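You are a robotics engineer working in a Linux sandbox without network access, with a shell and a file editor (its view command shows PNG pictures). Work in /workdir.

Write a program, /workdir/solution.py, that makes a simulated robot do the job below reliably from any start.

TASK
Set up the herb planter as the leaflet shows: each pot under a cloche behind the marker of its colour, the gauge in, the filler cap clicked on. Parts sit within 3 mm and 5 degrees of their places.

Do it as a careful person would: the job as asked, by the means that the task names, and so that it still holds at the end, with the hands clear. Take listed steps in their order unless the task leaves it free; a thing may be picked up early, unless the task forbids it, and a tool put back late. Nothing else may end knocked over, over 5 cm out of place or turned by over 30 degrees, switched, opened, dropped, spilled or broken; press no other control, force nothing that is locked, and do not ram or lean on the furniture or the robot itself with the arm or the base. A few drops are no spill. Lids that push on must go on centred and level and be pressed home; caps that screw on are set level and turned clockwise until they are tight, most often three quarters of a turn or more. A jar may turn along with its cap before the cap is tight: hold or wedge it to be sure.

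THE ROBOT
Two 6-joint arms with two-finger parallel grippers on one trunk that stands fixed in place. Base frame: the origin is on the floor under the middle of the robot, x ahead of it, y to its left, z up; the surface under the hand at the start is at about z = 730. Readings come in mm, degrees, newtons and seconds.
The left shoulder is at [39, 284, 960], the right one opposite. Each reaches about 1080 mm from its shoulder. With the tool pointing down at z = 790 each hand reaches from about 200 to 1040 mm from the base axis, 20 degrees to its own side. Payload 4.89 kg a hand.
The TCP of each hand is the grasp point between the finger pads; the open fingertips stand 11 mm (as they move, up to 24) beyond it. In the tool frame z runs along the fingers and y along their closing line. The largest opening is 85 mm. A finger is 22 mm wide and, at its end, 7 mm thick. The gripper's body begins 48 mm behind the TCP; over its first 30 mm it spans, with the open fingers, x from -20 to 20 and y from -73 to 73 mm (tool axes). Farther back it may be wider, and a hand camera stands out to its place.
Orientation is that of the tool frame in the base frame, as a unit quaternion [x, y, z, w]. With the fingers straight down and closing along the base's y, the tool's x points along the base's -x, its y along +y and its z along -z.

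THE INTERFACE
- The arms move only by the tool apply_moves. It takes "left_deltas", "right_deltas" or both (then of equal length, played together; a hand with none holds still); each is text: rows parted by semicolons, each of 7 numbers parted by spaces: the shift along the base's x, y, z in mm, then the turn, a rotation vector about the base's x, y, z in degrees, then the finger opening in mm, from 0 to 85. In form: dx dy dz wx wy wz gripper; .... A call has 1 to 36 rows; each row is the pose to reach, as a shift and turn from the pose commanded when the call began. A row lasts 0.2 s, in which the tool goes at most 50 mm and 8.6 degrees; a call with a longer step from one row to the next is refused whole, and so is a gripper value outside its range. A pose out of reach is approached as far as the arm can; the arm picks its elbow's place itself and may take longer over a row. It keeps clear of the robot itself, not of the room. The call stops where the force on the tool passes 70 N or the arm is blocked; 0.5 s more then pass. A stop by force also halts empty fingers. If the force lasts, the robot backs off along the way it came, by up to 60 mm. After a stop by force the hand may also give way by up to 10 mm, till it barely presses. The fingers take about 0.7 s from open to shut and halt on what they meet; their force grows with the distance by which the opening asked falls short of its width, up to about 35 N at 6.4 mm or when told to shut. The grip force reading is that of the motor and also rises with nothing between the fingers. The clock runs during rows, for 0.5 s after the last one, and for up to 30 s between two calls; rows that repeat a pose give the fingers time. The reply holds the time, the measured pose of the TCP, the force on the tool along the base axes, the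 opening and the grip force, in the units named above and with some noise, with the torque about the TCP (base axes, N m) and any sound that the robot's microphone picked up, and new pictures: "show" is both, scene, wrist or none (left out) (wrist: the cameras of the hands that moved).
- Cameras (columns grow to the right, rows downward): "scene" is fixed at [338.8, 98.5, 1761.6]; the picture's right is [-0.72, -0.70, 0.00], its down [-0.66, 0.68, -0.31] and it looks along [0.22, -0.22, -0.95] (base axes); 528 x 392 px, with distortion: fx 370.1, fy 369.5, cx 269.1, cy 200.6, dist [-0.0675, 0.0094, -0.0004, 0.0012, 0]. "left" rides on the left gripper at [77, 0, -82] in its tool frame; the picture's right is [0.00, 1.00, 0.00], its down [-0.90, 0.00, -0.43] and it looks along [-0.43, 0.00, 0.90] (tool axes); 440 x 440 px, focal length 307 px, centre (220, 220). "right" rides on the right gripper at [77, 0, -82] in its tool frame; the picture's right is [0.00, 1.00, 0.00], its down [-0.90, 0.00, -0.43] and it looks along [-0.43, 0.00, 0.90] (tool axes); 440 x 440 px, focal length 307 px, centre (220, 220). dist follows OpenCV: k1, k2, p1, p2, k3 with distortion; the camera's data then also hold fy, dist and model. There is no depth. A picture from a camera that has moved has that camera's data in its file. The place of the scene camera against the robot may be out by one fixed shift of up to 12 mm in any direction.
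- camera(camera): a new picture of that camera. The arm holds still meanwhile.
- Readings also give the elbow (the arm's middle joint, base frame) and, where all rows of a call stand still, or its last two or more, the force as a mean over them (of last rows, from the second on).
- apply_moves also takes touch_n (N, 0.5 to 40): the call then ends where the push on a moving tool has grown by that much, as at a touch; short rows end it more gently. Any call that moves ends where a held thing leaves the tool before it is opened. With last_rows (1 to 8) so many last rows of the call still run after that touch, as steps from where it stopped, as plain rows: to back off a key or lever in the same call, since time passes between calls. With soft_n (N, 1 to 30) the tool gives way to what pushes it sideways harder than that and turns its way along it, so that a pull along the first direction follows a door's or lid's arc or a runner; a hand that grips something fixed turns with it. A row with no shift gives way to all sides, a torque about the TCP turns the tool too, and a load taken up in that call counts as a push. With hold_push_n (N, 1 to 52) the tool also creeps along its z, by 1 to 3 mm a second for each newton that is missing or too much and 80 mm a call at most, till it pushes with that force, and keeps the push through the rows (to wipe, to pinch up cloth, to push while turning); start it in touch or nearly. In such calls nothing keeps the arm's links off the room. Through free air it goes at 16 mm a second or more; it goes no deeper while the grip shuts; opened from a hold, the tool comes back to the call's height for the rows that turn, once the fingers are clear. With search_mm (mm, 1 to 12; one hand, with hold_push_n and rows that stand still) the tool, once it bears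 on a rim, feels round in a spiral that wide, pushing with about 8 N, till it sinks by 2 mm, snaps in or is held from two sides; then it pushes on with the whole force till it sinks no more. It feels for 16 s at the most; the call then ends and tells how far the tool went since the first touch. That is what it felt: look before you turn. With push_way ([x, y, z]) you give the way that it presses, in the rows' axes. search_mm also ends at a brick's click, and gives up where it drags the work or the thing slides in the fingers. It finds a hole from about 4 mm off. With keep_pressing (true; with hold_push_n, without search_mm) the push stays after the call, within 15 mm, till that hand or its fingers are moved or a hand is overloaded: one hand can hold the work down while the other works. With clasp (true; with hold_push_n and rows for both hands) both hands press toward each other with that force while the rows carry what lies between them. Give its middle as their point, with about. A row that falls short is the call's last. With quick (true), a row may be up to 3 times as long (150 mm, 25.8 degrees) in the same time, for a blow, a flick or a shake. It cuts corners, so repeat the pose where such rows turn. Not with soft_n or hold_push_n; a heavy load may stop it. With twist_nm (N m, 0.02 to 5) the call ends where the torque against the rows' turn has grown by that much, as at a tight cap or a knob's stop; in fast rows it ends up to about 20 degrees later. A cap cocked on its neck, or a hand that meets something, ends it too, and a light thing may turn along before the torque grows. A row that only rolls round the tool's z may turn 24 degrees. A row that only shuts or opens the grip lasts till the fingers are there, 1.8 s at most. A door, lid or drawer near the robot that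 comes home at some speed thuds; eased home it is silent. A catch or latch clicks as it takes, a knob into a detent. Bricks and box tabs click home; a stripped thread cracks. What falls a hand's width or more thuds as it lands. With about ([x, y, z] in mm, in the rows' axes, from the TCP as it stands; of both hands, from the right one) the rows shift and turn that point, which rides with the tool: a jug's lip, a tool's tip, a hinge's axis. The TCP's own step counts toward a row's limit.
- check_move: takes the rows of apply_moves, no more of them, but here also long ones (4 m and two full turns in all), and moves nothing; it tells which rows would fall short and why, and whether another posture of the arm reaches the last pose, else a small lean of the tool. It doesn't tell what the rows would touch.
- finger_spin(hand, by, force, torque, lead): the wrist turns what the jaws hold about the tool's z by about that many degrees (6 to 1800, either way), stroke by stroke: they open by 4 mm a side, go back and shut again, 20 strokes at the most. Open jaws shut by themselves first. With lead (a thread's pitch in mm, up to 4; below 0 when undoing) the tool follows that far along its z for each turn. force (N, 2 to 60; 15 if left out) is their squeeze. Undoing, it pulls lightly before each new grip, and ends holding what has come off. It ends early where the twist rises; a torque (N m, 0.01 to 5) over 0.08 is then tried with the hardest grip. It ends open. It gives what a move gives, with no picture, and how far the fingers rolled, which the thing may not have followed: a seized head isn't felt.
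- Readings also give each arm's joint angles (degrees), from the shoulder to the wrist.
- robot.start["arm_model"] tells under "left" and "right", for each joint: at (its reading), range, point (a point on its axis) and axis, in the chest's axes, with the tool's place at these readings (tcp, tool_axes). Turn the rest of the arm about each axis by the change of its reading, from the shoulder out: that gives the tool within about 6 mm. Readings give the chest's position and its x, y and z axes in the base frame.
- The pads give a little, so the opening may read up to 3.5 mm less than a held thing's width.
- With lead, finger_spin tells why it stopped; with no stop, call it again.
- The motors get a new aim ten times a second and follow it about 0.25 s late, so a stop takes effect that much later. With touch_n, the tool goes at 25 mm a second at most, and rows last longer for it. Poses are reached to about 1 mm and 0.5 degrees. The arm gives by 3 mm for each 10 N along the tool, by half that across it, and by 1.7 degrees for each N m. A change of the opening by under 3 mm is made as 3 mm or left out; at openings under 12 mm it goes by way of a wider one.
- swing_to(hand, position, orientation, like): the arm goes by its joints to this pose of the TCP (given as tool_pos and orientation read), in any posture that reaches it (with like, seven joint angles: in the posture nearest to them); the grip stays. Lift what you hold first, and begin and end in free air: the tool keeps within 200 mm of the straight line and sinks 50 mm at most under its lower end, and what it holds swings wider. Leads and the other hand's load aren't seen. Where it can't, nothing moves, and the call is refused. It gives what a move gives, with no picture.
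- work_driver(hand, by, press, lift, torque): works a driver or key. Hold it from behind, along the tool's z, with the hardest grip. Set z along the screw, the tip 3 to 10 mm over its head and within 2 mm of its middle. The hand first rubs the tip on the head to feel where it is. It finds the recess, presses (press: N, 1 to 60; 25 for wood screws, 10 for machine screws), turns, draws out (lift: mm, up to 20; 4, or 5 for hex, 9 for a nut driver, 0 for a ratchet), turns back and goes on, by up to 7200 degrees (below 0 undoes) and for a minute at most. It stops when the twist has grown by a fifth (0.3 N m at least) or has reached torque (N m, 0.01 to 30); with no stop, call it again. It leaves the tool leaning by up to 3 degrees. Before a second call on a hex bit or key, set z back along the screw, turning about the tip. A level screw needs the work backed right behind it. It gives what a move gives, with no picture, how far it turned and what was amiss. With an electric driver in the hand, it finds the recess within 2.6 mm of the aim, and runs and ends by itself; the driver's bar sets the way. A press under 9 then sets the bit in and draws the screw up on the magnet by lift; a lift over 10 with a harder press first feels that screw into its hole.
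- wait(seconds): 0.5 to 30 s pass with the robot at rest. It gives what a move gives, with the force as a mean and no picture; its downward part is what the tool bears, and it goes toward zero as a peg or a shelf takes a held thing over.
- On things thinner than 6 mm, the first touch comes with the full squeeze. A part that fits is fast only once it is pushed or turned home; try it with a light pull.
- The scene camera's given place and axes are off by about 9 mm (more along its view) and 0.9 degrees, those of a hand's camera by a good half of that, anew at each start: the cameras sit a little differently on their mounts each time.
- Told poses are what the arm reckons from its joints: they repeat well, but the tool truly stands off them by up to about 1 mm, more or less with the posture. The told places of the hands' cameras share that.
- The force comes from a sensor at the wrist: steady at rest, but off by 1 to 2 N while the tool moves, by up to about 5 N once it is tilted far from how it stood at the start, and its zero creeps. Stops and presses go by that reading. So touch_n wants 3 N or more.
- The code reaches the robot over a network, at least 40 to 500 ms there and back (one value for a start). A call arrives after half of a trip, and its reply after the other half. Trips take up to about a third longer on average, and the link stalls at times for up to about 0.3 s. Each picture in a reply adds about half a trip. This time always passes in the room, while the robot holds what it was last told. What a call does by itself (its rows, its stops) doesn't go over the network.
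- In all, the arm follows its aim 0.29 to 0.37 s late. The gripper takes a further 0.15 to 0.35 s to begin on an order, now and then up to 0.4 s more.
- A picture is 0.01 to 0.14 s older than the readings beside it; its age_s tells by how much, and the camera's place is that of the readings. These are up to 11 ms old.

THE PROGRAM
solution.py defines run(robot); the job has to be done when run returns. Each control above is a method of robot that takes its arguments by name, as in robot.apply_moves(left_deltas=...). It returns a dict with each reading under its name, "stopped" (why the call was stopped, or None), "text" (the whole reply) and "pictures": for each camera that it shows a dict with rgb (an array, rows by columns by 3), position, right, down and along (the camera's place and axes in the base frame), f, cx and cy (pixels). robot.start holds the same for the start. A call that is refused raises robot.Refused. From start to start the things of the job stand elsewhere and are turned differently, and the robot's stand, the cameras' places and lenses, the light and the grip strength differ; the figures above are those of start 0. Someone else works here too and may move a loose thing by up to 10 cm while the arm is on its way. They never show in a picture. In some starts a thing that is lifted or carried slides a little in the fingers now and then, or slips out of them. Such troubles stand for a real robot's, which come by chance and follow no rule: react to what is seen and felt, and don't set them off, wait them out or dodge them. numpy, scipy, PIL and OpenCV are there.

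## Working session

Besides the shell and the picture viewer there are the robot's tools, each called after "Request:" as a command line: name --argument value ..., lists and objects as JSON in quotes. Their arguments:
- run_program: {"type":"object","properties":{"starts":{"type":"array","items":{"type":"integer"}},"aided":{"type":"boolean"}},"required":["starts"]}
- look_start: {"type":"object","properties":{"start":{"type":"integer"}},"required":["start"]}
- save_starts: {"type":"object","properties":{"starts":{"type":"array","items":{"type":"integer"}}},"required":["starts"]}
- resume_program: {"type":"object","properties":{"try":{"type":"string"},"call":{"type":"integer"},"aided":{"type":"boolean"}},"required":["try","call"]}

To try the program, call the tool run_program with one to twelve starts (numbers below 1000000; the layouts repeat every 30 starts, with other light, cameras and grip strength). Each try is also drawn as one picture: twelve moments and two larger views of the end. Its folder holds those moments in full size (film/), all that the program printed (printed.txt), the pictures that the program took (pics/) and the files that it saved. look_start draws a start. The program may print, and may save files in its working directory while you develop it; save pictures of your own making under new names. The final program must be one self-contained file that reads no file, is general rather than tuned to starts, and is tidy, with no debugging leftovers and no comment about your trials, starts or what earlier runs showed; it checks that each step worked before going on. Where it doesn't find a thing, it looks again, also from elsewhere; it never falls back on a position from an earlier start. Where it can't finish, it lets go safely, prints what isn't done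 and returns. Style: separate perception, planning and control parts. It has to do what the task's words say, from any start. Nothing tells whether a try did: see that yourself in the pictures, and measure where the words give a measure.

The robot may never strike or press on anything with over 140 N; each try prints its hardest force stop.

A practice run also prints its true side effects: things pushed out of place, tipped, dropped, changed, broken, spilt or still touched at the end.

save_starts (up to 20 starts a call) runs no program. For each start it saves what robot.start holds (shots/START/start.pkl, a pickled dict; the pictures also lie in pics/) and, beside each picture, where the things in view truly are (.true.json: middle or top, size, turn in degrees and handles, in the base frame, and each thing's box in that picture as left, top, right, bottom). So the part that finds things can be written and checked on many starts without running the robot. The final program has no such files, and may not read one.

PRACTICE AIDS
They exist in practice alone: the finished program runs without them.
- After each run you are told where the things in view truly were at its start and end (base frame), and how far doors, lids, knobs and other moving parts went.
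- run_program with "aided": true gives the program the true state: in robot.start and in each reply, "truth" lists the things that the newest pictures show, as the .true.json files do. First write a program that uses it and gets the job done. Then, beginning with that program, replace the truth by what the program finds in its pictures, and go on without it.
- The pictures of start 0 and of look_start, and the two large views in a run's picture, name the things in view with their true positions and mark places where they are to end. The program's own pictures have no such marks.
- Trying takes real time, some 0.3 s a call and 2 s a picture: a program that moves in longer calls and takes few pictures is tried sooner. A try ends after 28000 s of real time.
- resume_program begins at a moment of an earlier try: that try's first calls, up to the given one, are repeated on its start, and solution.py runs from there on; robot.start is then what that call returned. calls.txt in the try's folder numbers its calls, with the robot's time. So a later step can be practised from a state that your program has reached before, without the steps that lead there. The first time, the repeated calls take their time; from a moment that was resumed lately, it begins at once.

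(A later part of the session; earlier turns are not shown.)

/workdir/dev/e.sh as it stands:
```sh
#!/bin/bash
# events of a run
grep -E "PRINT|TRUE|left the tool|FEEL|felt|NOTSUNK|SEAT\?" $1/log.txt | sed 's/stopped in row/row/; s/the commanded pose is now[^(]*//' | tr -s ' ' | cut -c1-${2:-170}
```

Request:
run_program --starts '[47,48,19,50,51,52,53,54,55,56,57,58]' --aided true

```text
start 47: the program ran to its end; ended at 1259 s after 645 calls; force stops 0; side effects: none; picture: runs/023_start47/film.png
truly, at the start (base frame, mm): planter trough middle [736.0, -256.0, 759.0], turned -22.0 degrees; planter deck middle [745.0, -50.0, 753.0], turned 0.0 degrees; red basil pot middle [834.0, -558.0, 768.0], turned -98.0 degrees; red basil marker middle [673.0, 72.0, 759.0], turned 0.0 degrees; cloche middle [631.0, -641.0, 778.0], turned -98.0 degrees; yellow chives pot middle [646.0, -532.0, 768.0], turned -98.0 degrees; yellow chives marker middle [718.0, 72.0, 759.0], turned 0.0 degrees; cloche middle [725.0, -654.0, 778.0], turned -98.0 degrees; blue parsley pot middle [744.0, -526.0, 768.0], turned -123.0 degrees; blue parsley marker middle [628.0, 72.0, 759.0], turned 0.0 degrees; cloche middle [820.0, -667.0, 778.0], turned -98.0 degrees; water gauge middle [785.0, 72.0, 783.0], turned -90.0 degrees; filler cap middle [855.0, 72.0, 748.0], turned -90.0 degrees; planter deck board middle [745.0, 0.0, 750.0], turned -90.0 degrees
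truly, at the end (base frame, mm): planter trough middle [441.0, -27.0, 759.0], turned -91.0 degrees; planter deck middle [441.0, -27.0, 794.0], turned -91.0 degrees; red basil pot middle [454.0, 65.0, 778.0], turned -54.0 degrees; red basil marker middle [402.0, 66.0, 811.0], turned -91.0 degrees; cloche middle [452.0, -11.0, 830.0], turned -39.0 degrees; yellow chives pot middle [451.0, -11.0, 778.0], turned -39.0 degrees; yellow chives marker middle [400.0, -11.0, 811.0], turned -91.0 degrees; cloche middle [451.0, -87.0, 830.0], turned -39.0 degrees; blue parsley pot middle [451.0, -87.0, 778.0], turned 41.0 degrees; blue parsley marker middle [398.0, -86.0, 811.0], turned -91.0 degrees; cloche middle [454.0, 65.0, 830.0], turned -39.0 degrees; water gauge middle [419.0, -144.0, 788.0], turned -91.0 degrees; filler cap middle [461.0, -145.0, 801.0], turned -122.0 degrees; herb pot board middle [733.0, -599.0, 735.0], turned -98.0 degrees
the deck: it is not between the fingers
the deck: it slipped out of the fingers
the yellow marker: it slipped out of the fingers
the yellow marker: no hand can get at it
The planter is set up.

start 48: the program ran to its end; ended at 1339 s after 637 calls; force stops 0; side effects: none; picture: runs/023_start48/film.png
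truly, at the start (base frame, mm): planter trough middle [698.0, -284.0, 759.0], turned 29.0 degrees; planter deck middle [795.0, -50.0, 753.0], turned 0.0 degrees; red basil pot middle [885.0, -527.0, 768.0], turned 29.0 degrees; red basil marker middle [723.0, 72.0, 759.0], turned 0.0 degrees; cloche middle [700.0, -655.0, 778.0], turned -90.0 degrees; yellow chives pot middle [700.0, -545.0, 768.0], turned -90.0 degrees; yellow chives marker middle [768.0, 72.0, 759.0], turned 0.0 degrees; cloche middle [795.0, -655.0, 778.0], turned -90.0 degrees; blue parsley pot middle [795.0, -545.0, 768.0], turned -90.0 degrees; blue parsley marker middle [678.0, 72.0, 759.0], turned 0.0 degrees; cloche middle [890.0, -655.0, 778.0], turned -90.0 degrees; water gauge middle [835.0, 72.0, 783.0], turned -90.0 degrees; filler cap middle [888.0, 59.0, 748.0], turned -96.0 degrees; planter deck board middle [795.0, 0.0, 750.0], turned -90.0 degrees; herb pot board middle [795.0, -600.0, 735.0], turned -90.0 degrees; leaflet middle [1060.0, -300.0, 863.0], turned -90.0 degrees
truly, at the end (base frame, mm): planter trough middle [499.0, -17.0, 759.0], turned 90.0 degrees; planter deck middle [499.0, -17.0, 794.0], turned -90.0 degrees; red basil pot middle [509.0, 75.0, 778.0], turned 59.0 degrees; red basil marker middle [457.0, 75.0, 811.0], turned -90.0 degrees; cloche middle [510.0, 75.0, 830.0], turned -30.0 degrees; yellow chives pot middle [510.0, 0.0, 778.0], turned -49.0 degrees; yellow chives marker middle [457.0, -1.0, 811.0], turned -89.0 degrees; cloche middle [509.0, -1.0, 830.0], turned -123.0 degrees; blue parsley pot middle [510.0, -77.0, 778.0], turned 75.0 degrees; blue parsley marker middle [457.0, -77.0, 811.0], turned -90.0 degrees; cloche middle [511.0,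 -77.0, 830.0], turned -45.0 degrees; water gauge middle [480.0, -134.0, 788.0], turned -105.0 degrees; filler cap middle [522.0, -134.0, 801.0], turned -89.0 degrees
cloche 2: it slipped out of the fingers
cloche 2: a finger of the other hand met something
The planter is set up.

start 19: the program ran to its end; ended at 1290 s after 619 calls; force stops 0; side effects: none; picture: runs/023_start19/film.png
truly, at the start (base frame, mm): planter trough middle [832.0, -282.0, 759.0], turned -18.0 degrees; planter deck middle [845.0, -50.0, 753.0], turned 0.0 degrees; red basil pot middle [935.0, -545.0, 768.0], turned -88.0 degrees; red basil marker middle [773.0, 72.0, 759.0], turned 0.0 degrees; cloche middle [748.0, -660.0, 778.0], turned -88.0 degrees; yellow chives pot middle [752.0, -532.0, 768.0], turned 20.0 degrees; yellow chives marker middle [818.0, 72.0, 759.0], turned 0.0 degrees; cloche middle [843.0, -658.0, 778.0], turned -88.0 degrees; blue parsley pot middle [840.0, -548.0, 768.0], turned -88.0 degrees; blue parsley marker middle [728.0, 72.0, 759.0], turned 0.0 degrees; cloche middle [938.0, -655.0, 778.0], turned -88.0 degrees; water gauge middle [885.0, 72.0, 783.0], turned -90.0 degrees; filler cap middle [955.0, 72.0, 748.0], turned -90.0 degrees; herb pot board middle [841.0, -603.0, 735.0], turned -88.0 degrees; planter deck board middle [845.0, 0.0, 750.0], turned -90.0 degrees
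truly, at the end (base frame, mm): planter trough middle [549.0, -21.0, 759.0], turned -90.0 degrees; planter deck middle [548.0, -21.0, 794.0], turned -90.0 degrees; red basil pot middle [558.0, 70.0, 778.0], turned -43.0 degrees; red basil marker middle [507.0, 70.0, 811.0], turned -90.0 degrees; cloche middle [558.0, 71.0, 830.0], turned -29.0 degrees; yellow chives pot middle [558.0, -5.0, 778.0], turned 79.0 degrees; yellow chives marker middle [506.0, -6.0, 811.0], turned -90.0 degrees; cloche middle [760.0, -318.0, 759.0], turned 78.0 degrees; blue parsley pot middle [559.0, -81.0, 778.0], turned -28.0 degrees; blue parsley marker middle [506.0, -82.0, 811.0], turned -90.0 degrees; cloche middle [558.0, -81.0, 830.0], turned -48.0 degrees; water gauge middle [528.0, -138.0, 788.0], turned -90.0 degrees; filler cap middle [571.0, -138.0, 801.0], turned -90.0 degrees
the yellow pot: it slipped out of the fingers
cloche 2: it slipped out of the fingers
cloche 2: it slipped out of the fingers
cloche 2: cloche 2 is not where it was
cloche 2: cloche 2 is not where it was
cloche 2: cloche 2 is not where it was
cloche 2: cloche 2 is not where it was
cloche 2: cloche 2 is not where it was
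cloche 2: cloche 2 is not where it was
cloche 2: cloche 2 is not where it was
cloche 2: cloche 2 is not where it was
cloche 2: cloche 2 is not where it was
cloche 2: cloche 2 is not where it was
Not done: cloche 2 is not in its place.

start 50: the program ran to its end; ended at 978 s after 530 calls; force stops 0; side effects: none; picture: runs/023_start50/film.png
truly, at the start (base frame, mm): planter trough middle [577.0, -283.0, 759.0], turned -11.0 degrees; planter deck middle [695.0, 0.0, 753.0], turned 0.0 degrees; red basil pot middle [786.0, -493.0, 768.0], turned -91.0 degrees; red basil marker middle [623.0, 122.0, 759.0], turned 0.0 degrees; cloche middle [594.0, -600.0, 778.0], turned -91.0 degrees; yellow chives pot middle [596.0, -490.0, 768.0], turned -91.0 degrees; yellow chives marker middle [668.0, 122.0, 759.0], turned 0.0 degrees; cloche middle [689.0, -601.0, 778.0], turned -91.0 degrees; blue parsley pot middle [687.0, -465.0, 768.0], turned -23.0 degrees; blue parsley marker middle [578.0, 122.0, 759.0], turned 0.0 degrees; cloche middle [784.0, -603.0, 778.0], turned -91.0 degrees; water gauge middle [735.0, 122.0, 783.0], turned -90.0 degrees; filler cap middle [805.0, 122.0, 748.0], turned -90.0 degrees; leaflet middle [959.0, -247.0, 863.0], turned -90.0 degrees; herb pot board middle [690.0, -546.0, 735.0], turned -91.0 degrees; planter deck board middle [695.0, 50.0, 750.0], turned -90.0 degrees
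truly, at the end (base frame, mm): planter trough middle [419.0, -21.0, 759.0], turned -90.0 degrees; planter deck middle [418.0, -21.0, 794.0], turned -90.0 degrees; red basil pot middle [428.0, 71.0, 778.0], turned -62.0 degrees; red basil marker middle [377.0, 70.0, 811.0], turned -91.0 degrees; cloche middle [428.0, -4.0, 830.0], turned -31.0 degrees; yellow chives pot middle [428.0, -5.0, 778.0], turned -61.0 degrees; yellow chives marker middle [376.0, -6.0, 811.0], turned -90.0 degrees; cloche middle [428.0, -81.0, 830.0], turned -33.0 degrees; blue parsley pot middle [428.0, -81.0, 778.0], turned 17.0 degrees; blue parsley marker middle [376.0, -82.0, 811.0], turned -90.0 degrees; cloche middle [427.0, 71.0, 830.0], turned -16.0 degrees; water gauge middle [398.0, -138.0, 788.0], turned -87.0 degrees; filler cap middle [440.0, -138.0, 801.0], turned -126.0 degrees; herb pot board middle [690.0, -546.0, 735.0], turned -91.0 degrees
The planter is set up.

start 51: the program ran to its end; ended at 968 s after 537 calls; force stops 0; side effects: none; picture: runs/023_start51/film.png
truly, at the start (base frame, mm): planter trough middle [706.0, -181.0, 759.0], turned 3.0 degrees; planter deck middle [745.0, 65.0, 753.0], turned -32.0 degrees; red basil pot middle [890.0, -395.0, 768.0], turned -90.0 degrees; red basil marker middle [720.0, 222.0, 759.0], turned 1.0 degrees; cloche middle [700.0, -505.0, 778.0], turned -90.0 degrees; yellow chives pot middle [700.0, -395.0, 768.0], turned -90.0 degrees; yellow chives marker middle [765.0, 222.0, 759.0], turned 1.0 degrees; cloche middle [795.0, -505.0, 778.0], turned -90.0 degrees; blue parsley pot middle [787.0, -406.0, 768.0], turned 34.0 degrees; blue parsley marker middle [675.0, 221.0, 759.0],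 turned 1.0 degrees; cloche middle [890.0, -505.0, 778.0], turned -90.0 degrees; water gauge middle [832.0, 223.0, 783.0], turned -89.0 degrees; filler cap middle [883.0, 227.0, 748.0], turned -85.0 degrees; planter deck board middle [793.0, 150.0, 750.0], turned -89.0 degrees; herb pot board middle [795.0, -450.0, 735.0], turned -90.0 degrees
truly, at the end (base frame, mm): planter trough middle [499.0, -100.0, 759.0], turned -90.0 degrees; planter deck middle [499.0, -99.0, 794.0], turned -90.0 degrees; red basil pot middle [509.0, -8.0, 778.0], turned -60.0 degrees; red basil marker middle [457.0, -7.0, 811.0], turned -90.0 degrees; cloche middle [510.0, -8.0, 830.0], turned -31.0 degrees; yellow chives pot middle [508.0, -83.0, 778.0], turned -45.0 degrees; yellow chives marker middle [457.0, -83.0, 811.0], turned -90.0 degrees; cloche middle [509.0, -160.0, 830.0], turned -60.0 degrees; blue parsley pot middle [508.0, -160.0, 778.0], turned 79.0 degrees; blue parsley marker middle [457.0, -159.0, 811.0], turned -90.0 degrees; cloche middle [508.0, -83.0, 830.0], turned -45.0 degrees; water gauge middle [479.0, -216.0, 788.0], turned -104.0 degrees; filler cap middle [521.0, -216.0, 801.0], turned -115.0 degrees
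The planter is set up.

start 52: the program ran to its end; ended at 859 s after 529 calls; force stops 0; side effects: none; picture: runs/023_start52/film.png
truly, at the start (base frame, mm): planter trough middle [727.0, -253.0, 759.0], turned -128.0 degrees; planter deck middle [795.0, 0.0, 753.0], turned 0.0 degrees; red basil pot middle [909.0, -491.0, 768.0], turned 95.0 degrees; red basil marker middle [723.0, 122.0, 759.0], turned 0.0 degrees; cloche middle [700.0, -605.0, 778.0], turned -90.0 degrees; yellow chives pot middle [700.0, -495.0, 768.0], turned -90.0 degrees; yellow chives marker middle [768.0, 122.0, 759.0], turned 0.0 degrees; cloche middle [795.0, -605.0, 778.0], turned -90.0 degrees; blue parsley pot middle [795.0, -495.0, 768.0], turned -90.0 degrees; blue parsley marker middle [678.0, 122.0, 759.0], turned 0.0 degrees; cloche middle [890.0, -605.0, 778.0], turned -90.0 degrees; water gauge middle [835.0, 122.0, 783.0], turned -90.0 degrees; filler cap middle [905.0, 122.0, 748.0], turned -90.0 degrees; herb pot board middle [795.0, -550.0, 735.0], turned -90.0 degrees
truly, at the end (base frame, mm): planter trough middle [499.0, -20.0, 759.0], turned -90.0 degrees; planter deck middle [500.0, -20.0, 794.0], turned -90.0 degrees; red basil pot middle [509.0, 72.0, 778.0], turned 125.0 degrees; red basil marker middle [457.0, 71.0, 811.0], turned -89.0 degrees; cloche middle [508.0, 72.0, 830.0], turned -30.0 degrees; yellow chives pot middle [509.0, -4.0, 778.0], turned -44.0 degrees; yellow chives marker middle [458.0, -5.0, 811.0], turned -89.0 degrees; cloche middle [509.0, -4.0, 830.0], turned -30.0 degrees; blue parsley pot middle [511.0, -80.0, 778.0], turned 46.0 degrees; blue parsley marker middle [458.0, -81.0, 811.0], turned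 -90.0 degrees; cloche middle [510.0, -81.0, 830.0], turned -45.0 degrees; water gauge middle [480.0, -137.0, 788.0], turned -105.0 degrees; filler cap middle [522.0, -137.0, 801.0], turned -105.0 degrees
The planter is set up.

start 53: the program ran to its end; ended at 1059 s after 604 calls; force stops 0; side effects: none; picture: runs/023_start53/film.png
truly, at the start (base frame, mm): planter trough middle [631.0, -266.0, 759.0], turned 11.0 degrees; planter deck middle [743.0, -27.0, 753.0], turned -1.0 degrees; red basil pot middle [840.0, -545.0, 768.0], turned -90.0 degrees; red basil marker middle [673.0, 96.0, 759.0], turned -1.0 degrees; cloche middle [650.0, -655.0, 778.0], turned -90.0 degrees; yellow chives pot middle [650.0, -545.0, 768.0], turned -90.0 degrees; yellow chives marker middle [718.0, 96.0, 759.0], turned -1.0 degrees; cloche middle [745.0, -655.0, 778.0], turned -90.0 degrees; blue parsley pot middle [762.0, -564.0, 768.0], turned -100.0 degrees; blue parsley marker middle [628.0, 96.0, 759.0], turned -1.0 degrees; cloche middle [840.0, -655.0, 778.0], turned -90.0 degrees; water gauge middle [785.0, 95.0, 783.0], turned -91.0 degrees; filler cap middle [866.0, 82.0, 748.0], turned -67.0 degrees; planter deck board middle [744.0, 23.0, 750.0], turned -91.0 degrees; leaflet middle [1010.0, -300.0, 863.0], turned -90.0 degrees; herb pot board middle [745.0, -600.0, 735.0], turned -90.0 degrees
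truly, at the end (base frame, mm): planter trough middle [445.0, -22.0, 759.0], turned 93.0 degrees; planter deck middle [445.0, -22.0, 794.0], turned -87.0 degrees; red basil pot middle [451.0, 71.0, 778.0], turned -43.0 degrees; red basil marker middle [399.0, 68.0, 811.0], turned -88.0 degrees; cloche middle [455.0, -6.0, 830.0], turned -30.0 degrees; yellow chives pot middle [454.0, -6.0, 778.0], turned -43.0 degrees; yellow chives marker middle [402.0, -7.0, 811.0], turned -87.0 degrees; cloche middle [459.0, -81.0, 830.0], turned -28.0 degrees; blue parsley pot middle [458.0, -81.0, 778.0], turned -34.0 degrees; blue parsley marker middle [406.0, -84.0, 811.0], turned -87.0 degrees; cloche middle [451.0, 70.0, 830.0], turned -28.0 degrees; water gauge middle [430.0, -139.0, 788.0], turned -88.0 degrees; filler cap middle [472.0, -138.0, 801.0], turned -110.0 degrees; herb pot board middle [745.0, -600.0, 735.0], turned -90.0 degrees
the deck: it slipped out of the fingers
the red marker: it slipped out of the fingers
The planter is set up.

start 54: the program ran to its end; ended at 1414 s after 712 calls; force stops 0; side effects: none; picture: runs/023_start54/film.png
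truly, at the start (base frame, mm): planter trough middle [713.0, -194.0, 759.0], turned 178.0 degrees; planter deck middle [745.0, 50.0, 753.0], turned 0.0 degrees; red basil pot middle [835.0, -450.0, 768.0], turned -88.0 degrees; red basil marker middle [673.0, 172.0, 759.0], turned 0.0 degrees; cloche middle [649.0, -567.0, 778.0], turned -88.0 degrees; yellow chives pot middle [649.0, -439.0, 768.0], turned 55.0 degrees; yellow chives marker middle [718.0, 172.0, 759.0], turned 0.0 degrees; cloche middle [744.0, -564.0, 778.0], turned -88.0 degrees; blue parsley pot middle [740.0, -454.0, 768.0], turned -88.0 degrees; blue parsley marker middle [628.0, 172.0, 759.0], turned 0.0 degrees; cloche middle [839.0, -560.0, 778.0], turned -88.0 degrees; water gauge middle [785.0, 172.0, 783.0], turned -90.0 degrees; filler cap middle [855.0, 172.0, 748.0], turned -90.0 degrees; planter deck board middle [745.0, 100.0, 750.0], turned -90.0 degrees
truly, at the end (base frame, mm): planter trough middle [450.0, -21.0, 759.0], turned 90.0 degrees; planter deck middle [450.0, -20.0, 794.0], turned -90.0 degrees; red basil pot middle [461.0, 72.0, 778.0], turned -57.0 degrees; red basil marker middle [409.0, 73.0, 811.0], turned -90.0 degrees; cloche middle [462.0, 72.0, 830.0], turned -80.0 degrees; yellow chives pot middle [461.0, -4.0, 778.0], turned 100.0 degrees; yellow chives marker middle [408.0, -3.0, 811.0], turned -91.0 degrees; cloche middle [460.0, -80.0, 830.0], turned -34.0 degrees; blue parsley pot middle [460.0, -80.0, 778.0], turned -40.0 degrees; blue parsley marker middle [408.0, -79.0, 811.0], turned -90.0 degrees; cloche middle [461.0, -5.0, 830.0], turned -28.0 degrees; water gauge middle [429.0, -137.0, 788.0], turned -105.0 degrees; filler cap middle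 [472.0, -137.0, 801.0], turned -107.0 degrees; herb pot board middle [742.0, -509.0, 735.0], turned -88.0 degrees
the red marker: it slipped out of the fingers
the red marker: the fingers shut to 0 mm
the yellow marker: it slipped out of the fingers
the yellow marker: it slipped out of the fingers
cloche 1: it slipped out of the fingers
The planter is set up.

start 55: the program ran to its end; ended at 1002 s after 540 calls; force stops 0; side effects: none; picture: runs/023_start55/film.png
truly, at the start (base frame, mm): planter trough middle [644.0, -164.0, 759.0], turned 154.0 degrees; planter deck middle [745.0, 50.0, 753.0], turned 0.0 degrees; red basil pot middle [856.0, -455.0, 768.0], turned 20.0 degrees; red basil marker middle [673.0, 172.0, 759.0], turned 0.0 degrees; cloche middle [650.0, -555.0, 778.0], turned -90.0 degrees; yellow chives pot middle [650.0, -445.0, 768.0], turned -90.0 degrees; yellow chives marker middle [718.0, 172.0, 759.0], turned 0.0 degrees; cloche middle [745.0, -555.0, 778.0], turned -90.0 degrees; blue parsley pot middle [736.0, -455.0, 768.0], turned 131.0 degrees; blue parsley marker middle [628.0, 172.0, 759.0], turned 0.0 degrees; cloche middle [840.0, -555.0, 778.0], turned -90.0 degrees; water gauge middle [785.0, 172.0, 783.0], turned -90.0 degrees; filler cap middle [843.0, 170.0, 748.0], turned 109.0 degrees; planter deck board middle [745.0, 100.0, 750.0], turned -90.0 degrees
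truly, at the end (base frame, mm): planter trough middle [450.0, -20.0, 759.0], turned 90.0 degrees; planter deck middle [450.0, -19.0, 794.0], turned -90.0 degrees; red basil pot middle [460.0, 72.0, 778.0], turned 49.0 degrees; red basil marker middle [409.0, 73.0, 811.0], turned -90.0 degrees; cloche middle [461.0, 72.0, 830.0], turned -30.0 degrees; yellow chives pot middle [460.0, -4.0, 778.0], turned -46.0 degrees; yellow chives marker middle [408.0, -3.0, 811.0], turned -90.0 degrees; cloche middle [460.0, -4.0, 830.0], turned -30.0 degrees; blue parsley pot middle [460.0, -80.0, 778.0], turned 175.0 degrees; blue parsley marker middle [408.0, -79.0, 811.0], turned -90.0 degrees; cloche middle [460.0, -80.0, 830.0], turned -31.0 degrees; water gauge middle [430.0, -136.0, 788.0], turned -105.0 degrees; filler cap middle [472.0, -136.0, 801.0], turned 78.0 degrees; herb pot board middle [745.0, -500.0, 735.0], turned -90.0 degrees
The planter is set up.

start 56: the program ran to its end; ended at 1053 s after 572 calls; force stops 0; side effects: none; picture: runs/023_start56/film.png
truly, at the start (base frame, mm): planter trough middle [786.0, -178.0, 759.0], turned -176.0 degrees; planter deck middle [815.0, 22.0, 753.0], turned 169.0 degrees; red basil pot middle [918.0, -445.0, 768.0], turned 167.0 degrees; red basil marker middle [771.0, 150.0, 759.0], turned -1.0 degrees; cloche middle [751.0, -559.0, 778.0], turned -89.0 degrees; yellow chives pot middle [748.0, -449.0, 768.0], turned -89.0 degrees; yellow chives marker middle [816.0, 149.0, 759.0], turned -1.0 degrees; cloche middle [846.0, -557.0, 778.0], turned -89.0 degrees; blue parsley pot middle [843.0, -447.0, 768.0], turned -89.0 degrees; blue parsley marker middle [726.0, 150.0, 759.0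], turned -1.0 degrees; cloche middle [941.0, -555.0, 778.0], turned -89.0 degrees; water gauge middle [883.0, 148.0, 783.0], turned -91.0 degrees; filler cap middle [973.0, 143.0, 748.0], turned 164.0 degrees; planter deck board middle [842.0, 77.0, 750.0], turned -91.0 degrees
truly, at the end (base frame, mm): planter trough middle [551.0, -140.0, 759.0], turned 90.0 degrees; planter deck middle [551.0, -139.0, 794.0], turned -90.0 degrees; red basil pot middle [562.0, -48.0, 778.0], turned -163.0 degrees; red basil marker middle [510.0, -47.0, 811.0], turned -90.0 degrees; cloche middle [562.0, -48.0, 830.0], turned -43.0 degrees; yellow chives pot middle [562.0, -123.0, 778.0], turned -44.0 degrees; yellow chives marker middle [510.0, -123.0, 811.0], turned -90.0 degrees; cloche middle [562.0, -200.0, 830.0], turned -44.0 degrees; blue parsley pot middle [562.0, -200.0, 778.0], turned -44.0 degrees; blue parsley marker middle [510.0, -199.0, 811.0], turned -90.0 degrees; cloche middle [563.0, -123.0, 830.0], turned -44.0 degrees; water gauge middle [532.0, -256.0, 788.0], turned -106.0 degrees; filler cap middle [574.0, -256.0, 801.0], turned 164.0 degrees
the trough: a finger met something on the way down
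The planter is set up.

start 57: the program ran to its end; ended at 892 s after 562 calls; force stops 0; side effects: none; picture: runs/023_start57/film.png
truly, at the start (base frame, mm): planter trough middle [762.0, -223.0, 759.0], turned -162.0 degrees; planter deck middle [795.0, 0.0, 753.0], turned 0.0 degrees; red basil pot middle [878.0, -516.0, 768.0], turned 41.0 degrees; red basil marker middle [723.0, 122.0, 759.0], turned 0.0 degrees; cloche middle [699.0, -598.0, 778.0], turned -91.0 degrees; yellow chives pot middle [701.0, -488.0, 768.0], turned -91.0 degrees; yellow chives marker middle [768.0, 122.0, 759.0], turned 0.0 degrees; cloche middle [794.0, -599.0, 778.0], turned -91.0 degrees; blue parsley pot middle [796.0, -489.0, 768.0], turned -91.0 degrees; blue parsley marker middle [678.0, 122.0, 759.0], turned 0.0 degrees; cloche middle [889.0, -600.0, 778.0], turned -91.0 degrees; water gauge middle [835.0, 122.0, 783.0], turned -90.0 degrees; filler cap middle [905.0, 122.0, 748.0], turned -90.0 degrees; planter deck board middle [795.0, 50.0, 750.0], turned -90.0 degrees; herb pot board middle [795.0, -544.0, 735.0], turned -91.0 degrees
truly, at the end (base frame, mm): planter trough middle [500.0, -19.0, 759.0], turned -90.0 degrees; planter deck middle [500.0, -19.0, 794.0], turned -90.0 degrees; red basil pot middle [510.0, 73.0, 778.0], turned 102.0 degrees; red basil marker middle [458.0, 72.0, 811.0], turned -89.0 degrees; cloche middle [510.0, 73.0, 830.0], turned -31.0 degrees; yellow chives pot middle [510.0, -3.0, 778.0], turned -50.0 degrees; yellow chives marker middle [458.0, -4.0, 811.0], turned -90.0 degrees; cloche middle [511.0, -79.0, 830.0], turned -51.0 degrees; blue parsley pot middle [511.0, -79.0, 778.0], turned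 -46.0 degrees; blue parsley marker middle [458.0, -80.0, 811.0], turned -90.0 degrees; cloche middle [511.0, -3.0, 830.0], turned -31.0 degrees; water gauge middle [481.0, -137.0, 788.0], turned -107.0 degrees; filler cap middle [523.0, -136.0, 801.0], turned -103.0 degrees
cloche 3: it slipped out of the fingers
The planter is set up.

start 58: the program ran to its end; ended at 970 s after 593 calls; force stops 0; side effects: none; picture: runs/023_start58/film.png
truly, at the start (base frame, mm): planter trough middle [541.0, -306.0, 759.0], turned 148.0 degrees; planter deck middle [631.0, -74.0, 753.0], turned -5.0 degrees; red basil pot middle [736.0, -568.0, 768.0], turned 119.0 degrees; red basil marker middle [571.0, 55.0, 759.0], turned -5.0 degrees; cloche middle [550.0, -658.0, 778.0], turned -90.0 degrees; yellow chives pot middle [551.0, -548.0, 768.0], turned -90.0 degrees; yellow chives marker middle [616.0, 50.0, 759.0], turned -5.0 degrees; cloche middle [645.0, -658.0, 778.0], turned -90.0 degrees; blue parsley pot middle [646.0, -548.0, 768.0], turned -90.0 degrees; blue parsley marker middle [527.0, 59.0, 759.0], turned -5.0 degrees; cloche middle [740.0, -659.0, 778.0], turned -90.0 degrees; water gauge middle [683.0, 44.0, 783.0], turned -95.0 degrees; filler cap middle [753.0, 37.0, 748.0], turned -95.0 degrees; planter deck board middle [636.0, -24.0, 750.0], turned -95.0 degrees; leaflet middle [910.0, -300.0, 863.0], turned -90.0 degrees; herb pot board middle [645.0, -603.0, 735.0], turned -90.0 degrees
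truly, at the end (base frame, mm): planter trough middle [359.0, -21.0, 759.0], turned 90.0 degrees; planter deck middle [359.0, -21.0, 794.0], turned -90.0 degrees; red basil pot middle [369.0, 72.0, 778.0], turned 164.0 degrees; red basil marker middle [316.0, 72.0, 811.0], turned -90.0 degrees; cloche middle [369.0, 72.0, 830.0], turned 1.0 degrees; yellow chives pot middle [369.0, -5.0, 778.0], turned -45.0 degrees; yellow chives marker middle [317.0, -4.0, 811.0], turned -90.0 degrees; cloche middle [369.0, -5.0, 830.0], turned -15.0 degrees; blue parsley pot middle [369.0, -80.0, 778.0], turned -30.0 degrees; blue parsley marker middle [317.0, -81.0, 811.0], turned -90.0 degrees; cloche middle [370.0, -80.0, 830.0], turned -30.0 degrees; water gauge middle [339.0, -138.0, 788.0], turned -95.0 degrees; filler cap middle [381.0, -138.0, 801.0], turned -126.0 degrees; herb pot board middle [645.0, -603.0, 735.0], turned -90.0 degrees
the trough: a finger met something on the way down
The planter is set up.
```

```bash
cd /workdir; bash dev/e.sh runs/023_start19 150 | head -40; grep -n "cloche 2" runs/023_start19/log.txt | sed -n 1,70p | cut -c1-190
```

```text
[47 105s] TRUE planter trough [549.0, -21.0, 759.0] yaw -90.0 tilt 0
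[203 428s] STOP row 8 (right hand): the held thing left the tool; (752.0 -531.8 837.9 yaw -14.9 tilt 0.0) [ 0.4 0. -0.5] gap 44.4
[203 428s] PRINT the yellow pot: it slipped out of the fingers
[211 444s] SEAT? the yellow pot [54, 55] [-0. 0. -0.] [ 0. 0. -0.] 0.00/0/8.0 err [-193.7 530.3 10. ]
[488 990s] STOP row 5 (right hand): the held thing left the tool; (716.4 -188.2 979.3 yaw 28.4 tilt 0.0) [-0.1 -0.9 -0.2] gap 0.0
[488 990s] PRINT cloche 2: it slipped out of the fingers
[493 1000s] TRUE cloche [800.0, -383.0, 759.0] yaw 96.0 tilt 124
[495 1005s] SEAT? cloche 2 [125, 126] [ 0. -0. 0.] [ 0. -0. -0.] 0.00/0/8.0 err [ -0.2 -76.5 0. ]
[511 1038s] STOP row 6 (right hand): the held thing left the tool; (805.0 -395.6 923.5 yaw -64.8 tilt 0.3) [-0.4 -0.4 -0.3] gap 24.0
[511 1038s] PRINT cloche 2: it slipped out of the fingers
[516 1046s] TRUE cloche [760.0, -318.0, 759.0] yaw 78.0 tilt 124
[518 1052s] SEAT? cloche 2 [130, 131] [ 0. -0. 0.] [ 0. -0. -0.] 0.00/0/8.0 err [ -0.2 -76.5 0. ]
[520 1059s] PRINT cloche 2: cloche 2 is not where it was
[524 1067s] SEAT? cloche 2 [133, 134] [ 0. -0. 0.] [ 0. -0. -0.] 0.00/0/8.0 err [ -0.2 -76.5 0. ]
[526 1074s] PRINT cloche 2: cloche 2 is not where it was
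[530 1082s] SEAT? cloche 2 [136, 137] [ 0. -0. 0.] [ 0. -0. -0.] 0.00/0/8.0 err [ -0.2 -76.5 0. ]
[532 1089s] PRINT cloche 2: cloche 2 is not where it was
[536 1097s] SEAT? cloche 2 [139, 140] [ 0. -0. 0.] [ 0. -0. -0.] 0.00/0/8.0 err [ -0.2 -76.5 0. ]
[538 1104s] PRINT cloche 2: cloche 2 is not where it was
[582 1193s] SEAT? cloche 2 [153, 154] [0. 0. 0.] [0. 0. 0.] 0.00/0/8.0 err [ 0.2 75.6 0. ]
[584 1200s] PRINT cloche 2: cloche 2 is not where it was
[588 1208s] SEAT? cloche 2 [156, 157] [0. 0. 0.] [0. 0. 0.] 0.00/0/8.0 err [ 0.2 75.6 0. ]
[590 1215s] PRINT cloche 2: cloche 2 is not where it was
[594 1223s] SEAT? cloche 2 [159, 160] [0. 0. 0.] [0. 0. 0.] 0.00/0/8.0 err [ 0.2 75.6 0. ]
[596 1230s] PRINT cloche 2: cloche 2 is not where it was
[600 1238s] SEAT? cloche 2 [162, 163] [0. 0. 0.] [0. 0. 0.] 0.00/0/8.0 err [ 0.2 75.6 0. ]
[602 1245s] PRINT cloche 2: cloche 2 is not where it was
[606 1253s] SEAT? cloche 2 [165, 166] [0. 0. 0.] [0. 0. 0.] 0.00/0/8.0 err [ 0.2 75.6 0. ]
[608 1260s] PRINT cloche 2: cloche 2 is not where it was
[612 1268s] SEAT? cloche 2 [168, 169] [0. 0. 0.] [0. 0. 0.] 0.00/0/8.0 err [ 0.2 75.6 0. ]
[614 1275s] PRINT cloche 2: cloche 2 is not where it was
[619 1289s] PRINT Not done: cloche 2 is not in its place.
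71:[19 39s]    fit cloche 2 p0 [6] (841.8 -657.7 740.0 yaw -0.0 tilt 0.0) 1.00/50/0.4 err [-1.2  0.3 -0. ]
72:[19 39s]    fit cloche 2 p0 [7] (840.0 -658.0 740.0 yaw 0.0 tilt 0.0) 0.00/0/8.0 err [-3.  0.  0.]
73:[19 39s]    fit cloche 2 p0 [6] (936.2 -655.1 740.0 yaw 0.0 tilt 0.0) 1.00/50/0.6 err [-1.8 -0.1 -0. ]
74:[19 39s]    fit cloche 2 p0 [7] (936.5 -654.8 740.0 yaw -0.0 tilt 0.0) 0.87/33/0.8 err [-1.5  0.2 -0. ]
154:[156 334s]    fit cloche 2 p0 [41] (842.2 -658.3 740.0 yaw -0.0 tilt 0.0) 1.00/31/0.2 err [-0.8 -0.3 -0. ]
224:[250 525s]    fit cloche 2 p0 [65] (842.5 -658.4 740.0 yaw -0.0 tilt 0.0) 1.00/49/0.2 err [-0.5 -0.4 -0. ]
358:[435 882s]    fit cloche 2 p0 [112] (842.7 -657.7 740.0 yaw -0.0 tilt 0.0) 1.00/50/0.2 err [-0.3  0.3 -0. ]
381:[469 948s] ===== cloche 2 install
383:[472 957s]    fit cloche 2 p0 [121] (842.7 -657.9 740.0 yaw -15.0 tilt 0.0) 1.00/49/0.2 err [-0.3  0.1 -0. ]
386:[474 960s]    fit cloche 2 p0 [121, 122] (842.5 -657.7 740.0 yaw -15.0 tilt 0.0) 1.00/98/0.1 err [-0.5  0.3 -0. ]
388:[482 974s]    fit cloche 2 p0 [123] (842.9 -657.8 740.0 yaw -15.0 tilt 0.0) 1.00/51/0.1 err [-0.1  0.2  0. ]
390:[484 977s]    bias cloche 2 change [0.3 0.  0.5] [-0. -0.  0.] 1.00/31/0.1 GRASP err [-1.   0.5 -0. ] tilt 0
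392:[488 990s] PRINT cloche 2: it slipped out of the fingers
396:[495 1005s]    SEAT? cloche 2 [125, 126] [ 0. -0.  0.] [ 0. -0. -0.] 0.00/0/8.0 err [ -0.2 -76.5   0. ]
397:[495 1005s]    fit cloche 2 p0 [126, 125] (759.5 -311.8 740.0 yaw 0.0 tilt 0.0) 0.18/18/0.6 err [-40.5  71.2  19. ] ttilt 124
398:[495 1005s]    fit cloche 2 p0 [126, 125] (763.9 -318.9 730.0 yaw 0.0 tilt 0.0) 0.20/20/0.6 err [-36.1  64.1   9. ] ttilt 124
399:[495 1005s]    fit cloche 2 p1 [125, 126] (751.7 -315.9 780.2 yaw 39.9 tilt 124.0) 0.26/68/0.3 err [-28.1  43.   -0. ] ttilt 124
400:[495 1005s]    fit cloche 2 p1 [125, 126] (820.5 -408.3 780.2 yaw -146.5 tilt 124.0) 0.51/60/0.3 err [ 3.1  1.  -0. ] ttilt 124
401:[495 1005s]    fit cloche 2 p1 [125, 126] (751.6 -316.0 780.2 yaw 40.1 tilt 124.0) 0.26/68/0.3 err [-28.1  42.9  -0. ] ttilt 124
402:[495 1005s]    fit cloche 2 p1 [125, 126] (813.6 -411.9 780.2 yaw -154.0 tilt 124.0) 0.70/75/0.3 err [-0.2 -0.6 -0. ] ttilt 124
404:[498 1014s]    fit cloche 2 p1 [127] (813.1 -411.8 780.2 yaw -154.5 tilt 124.0) 0.67/124/0.2 err [-0.5 -0.4 -0. ] ttilt 124
406:[500 1016s]    fit cloche 2 p1 [127, 128] (813.0 -411.9 780.2 yaw -154.8 tilt 124.0) 0.73/270/0.1 err [-0.4 -0.4 -0. ] ttilt 124
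408:[509 1032s]    bias cloche 2 change [ 0.   0.6 -0.2] [0.2 0.  0. ] 0.64/84/0.1 GRASP err [ 0.3 -0.2  1.1] ttilt 124 tilt 124
409:[510 1036s]    HANDOVER right cloche 2
411:[511 1038s] PRINT cloche 2: it slipped out of the fingers
415:[518 1052s]    SEAT? cloche 2 [130, 131] [ 0. -0.  0.] [ 0. -0. -0.] 0.00/0/8.0 err [ -0.2 -76.5   0. ]
416:[518 1052s]    fit cloche 2 p0 [130, 131] (771.0 -371.5 740.0 yaw -0.0 tilt 0.0) 0.16/16/0.4 err [ 11.  -53.5  19. ] ttilt 124
417:[518 1052s]    fit cloche 2 p0 [130, 131] (771.5 -367.0 730.0 yaw -0.0 tilt 0.0) 0.19/19/0.4 err [ 11.5 -49.    9. ] ttilt 124
418:[518 1052s]    fit cloche 2 p1 [130, 131] (741.0 -291.8 780.2 yaw 35.2 tilt 124.0) 0.79/186/0.2 err [-0.9  0.5 -0. ] ttilt 124
419:[518 1052s]    fit cloche 2 p1 [130, 131] (797.8 -392.9 780.2 yaw -156.6 tilt 124.0) 0.20/72/0.2 err [ 25.3 -46.   -0. ] ttilt 124
420:[518 1052s]    fit cloche 2 p1 [130, 131] (741.0 -291.8 780.2 yaw 35.2 tilt 124.0) 0.79/186/0.2 err [-0.9  0.5 -0. ] ttilt 124
421:[518 1052s]    fit cloche 2 p1 [130, 131] (806.7 -388.2 780.2 yaw -146.6 tilt 124.0) 0.17/64/0.2 err [ 29.3 -43.9  -0. ] ttilt 124
423:[520 1059s]    fit cloche 2 p1 [132] (742.9 -293.4 780.2 yaw 34.5 tilt 124.0) 0.45/83/0.2 err [ 0.8 -1.4 -0. ] ttilt 124
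424:[520 1059s] PRINT cloche 2: cloche 2 is not where it was
427:[524 1067s]    SEAT? cloche 2 [133, 134] [ 0. -0.  0.] [ 0. -0. -0.] 0.00/0/8.0 err [ -0.2 -76.5   0. ]
428:[524 1067s]    fit cloche 2 p0 [134, 133] (762.8 -344.1 740.0 yaw 0.0 tilt 0.0) 0.15/15/0.4 err [  2.8 -26.1  19. ] ttilt 124
429:[524 1067s]    fit cloche 2 p0 [134, 133] (759.6 -344.1 730.0 yaw -0.0 tilt 0.0) 0.21/21/0.3 err [ -0.4 -26.1   9. ] ttilt 124
430:[524 1067s]    fit cloche 2 p1 [134, 133] (741.5 -294.3 790.2 yaw 34.4 tilt 124.0) 0.34/127/0.2 err [-0.7 -2.3 10. ] ttilt 124
431:[524 1067s]    fit cloche 2 p1 [134, 133] (808.1 -389.3 780.2 yaw -146.0 tilt 124.0) 0.16/58/0.3 err [ 30.5 -45.2  -0. ] ttilt 124
432:[524 1067s]    fit cloche 2 p1 [134, 133] (741.3 -292.7 780.2 yaw 35.1 tilt 124.0) 0.61/224/0.1 err [-0.5 -0.5 -0. ] ttilt 124
433:[524 1067s]    fit cloche 2 p1 [134, 133] (805.1 -390.7 780.2 yaw -149.1 tilt 124.0) 0.16/58/0.3 err [ 29.  -45.6  -0. ] ttilt 124
435:[526 1074s]    fit cloche 2 p1 [135] (743.1 -294.5 780.2 yaw 35.1 tilt 124.0) 0.45/82/0.2 err [ 1.2 -2.3 -0. ] ttilt 124
436:[526 1074s] PRINT cloche 2: cloche 2 is not where it was
439:[530 1082s]    SEAT? cloche 2 [136, 137] [ 0. -0.  0.] [ 0. -0. -0.] 0.00/0/8.0 err [ -0.2 -76.5   0. ]
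440:[530 1082s]    fit cloche 2 p0 [137, 136] (757.1 -346.0 740.0 yaw -0.0 tilt 0.0) 0.19/19/0.3 err [ -2.9 -28.   19. ] ttilt 124
441:[530 1082s]    fit cloche 2 p0 [137, 136] (760.2 -347.7 730.0 yaw -0.0 tilt 0.0) 0.08/8/0.5 err [  0.2 -29.7   9. ] ttilt 124
442:[530 1082s]    fit cloche 2 p1 [137, 136] (742.6 -293.9 790.2 yaw 33.6 tilt 124.0) 0.32/119/0.2 err [ 0.  -2.2 10. ] ttilt 124
443:[530 1082s]    fit cloche 2 p1 [137, 136] (805.3 -390.5 790.2 yaw -147.5 tilt 124.0) 0.10/37/0.3 err [ 28.4 -45.9  10. ] ttilt 124
444:[530 1082s]    fit cloche 2 p1 [137, 136] (741.4 -292.8 780.2 yaw 35.1 tilt 124.0) 0.63/233/0.1 err [-0.5 -0.6 -0. ] ttilt 124
445:[530 1082s]    fit cloche 2 p1 [137, 136] (809.4 -388.1 780.2 yaw -144.2 tilt 124.0) 0.16/59/0.3 err [ 31.  -44.6  -0. ] ttilt 124
447:[532 1089s]    fit cloche 2 p1 [138] (742.4 -293.2 780.2 yaw 34.2 tilt 124.0) 0.46/85/0.2 err [ 0.1 -1.3 -0. ] ttilt 124
448:[532 1089s] PRINT cloche 2: cloche 2 is not where it was
451:[536 1097s]    SEAT? cloche 2 [139, 140] [ 0. -0.  0.] [ 0. -0. -0.] 0.00/0/8.0 err [ -0.2 -76.5   0. ]
452:[536 1097s]    fit cloche 2 p0 [140, 139] (762.3 -343.0 740.0 yaw 0.0 tilt 0.0) 0.19/19/0.4 err [  2.3 -25.   19. ] ttilt 124
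453:[536 1097s]    fit cloche 2 p0 [140, 139] (764.3 -342.7 730.0 yaw 0.0 tilt 0.0) 0.19/19/0.4 err [  4.3 -24.7   9. ] ttilt 124
454:[536 1097s]    fit cloche 2 p1 [140, 139] (741.5 -292.7 780.2 yaw 35.2 tilt 124.0) 0.61/225/0.1 err [-0.3 -0.5 -0. ] ttilt 124
455:[536 1097s]    fit cloche 2 p1 [140, 139] (807.2 -389.1 790.2 yaw -145.3 tilt 124.0) 0.13/48/0.3 err [ 29.3 -45.2  10. ] ttilt 124
456:[536 1097s]    fit cloche 2 p1 [140, 139] (741.5 -292.7 780.2 yaw 35.2 tilt 124.0) 0.61/224/0.1 err [-0.3 -0.5 -0. ] ttilt 124
457:[536 1097s]    fit cloche 2 p1 [140, 139] (808.3 -388.1 780.2 yaw -145.3 tilt 124.0) 0.15/57/0.3 err [ 30.3 -44.2  -0. ] ttilt 124
459:[538 1104s]    fit cloche 2 p1 [141] (744.2 -293.1 780.2 yaw 33.0 tilt 124.0) 0.41/76/0.2 err [ 1.4 -1.5 -0. ] ttilt 124
460:[538 1104s] PRINT cloche 2: cloche 2 is not where it was
499:[578 1181s] ===== cloche 2 install
502:[582 1193s]    SEAT? cloche 2 [153, 154] [0. 0. 0.] [0. 0. 0.] 0.00/0/8.0 err [ 0.2 75.6  0. ]
503:[582 1193s]    fit cloche 2 p0 [154, 153] (757.4 -345.9 740.0 yaw -0.0 tilt 0.0) 0.19/19/0.4 err [ -2.6 -27.9  19. ] ttilt 124
504:[582 1193s]    fit cloche 2 p0 [154, 153] (760.0 -344.0 730.0 yaw -0.0 tilt 0.0) 0.26/25/0.3 err [ -0. -26.   9.] ttilt 124
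505:[582 1193s]    fit cloche 2 p1 [154, 153] (741.6 -292.7 780.2 yaw 35.3 tilt 124.0) 0.60/222/0.1 err [-0.2 -0.4 -0. ] ttilt 124
506:[582 1193s]    fit cloche 2 p1 [154, 153] (805.0 -390.7 790.2 yaw -148.1 tilt 124.0) 0.12/44/0.3 err [ 28.3 -46.   10. ] ttilt 124
507:[582 1193s]    fit cloche 2 p1 [154, 153] (741.6 -292.7 780.2 yaw 35.3 tilt 124.0) 0.61/225/0.1 err [-0.2 -0.4 -0. ] ttilt 124
508:[582 1193s]    fit cloche 2 p1 [154, 153] (808.0 -389.3 780.2 yaw -146.5 tilt 124.0) 0.14/51/0.3 err [ 30.6 -45.   -0. ] ttilt 124
510:[584 1200s]    fit cloche 2 p1 [155] (742.0 -293.1 780.2 yaw 34.5 tilt 124.0) 0.51/93/0.2 err [-0.1 -1.  -0. ] ttilt 124
```

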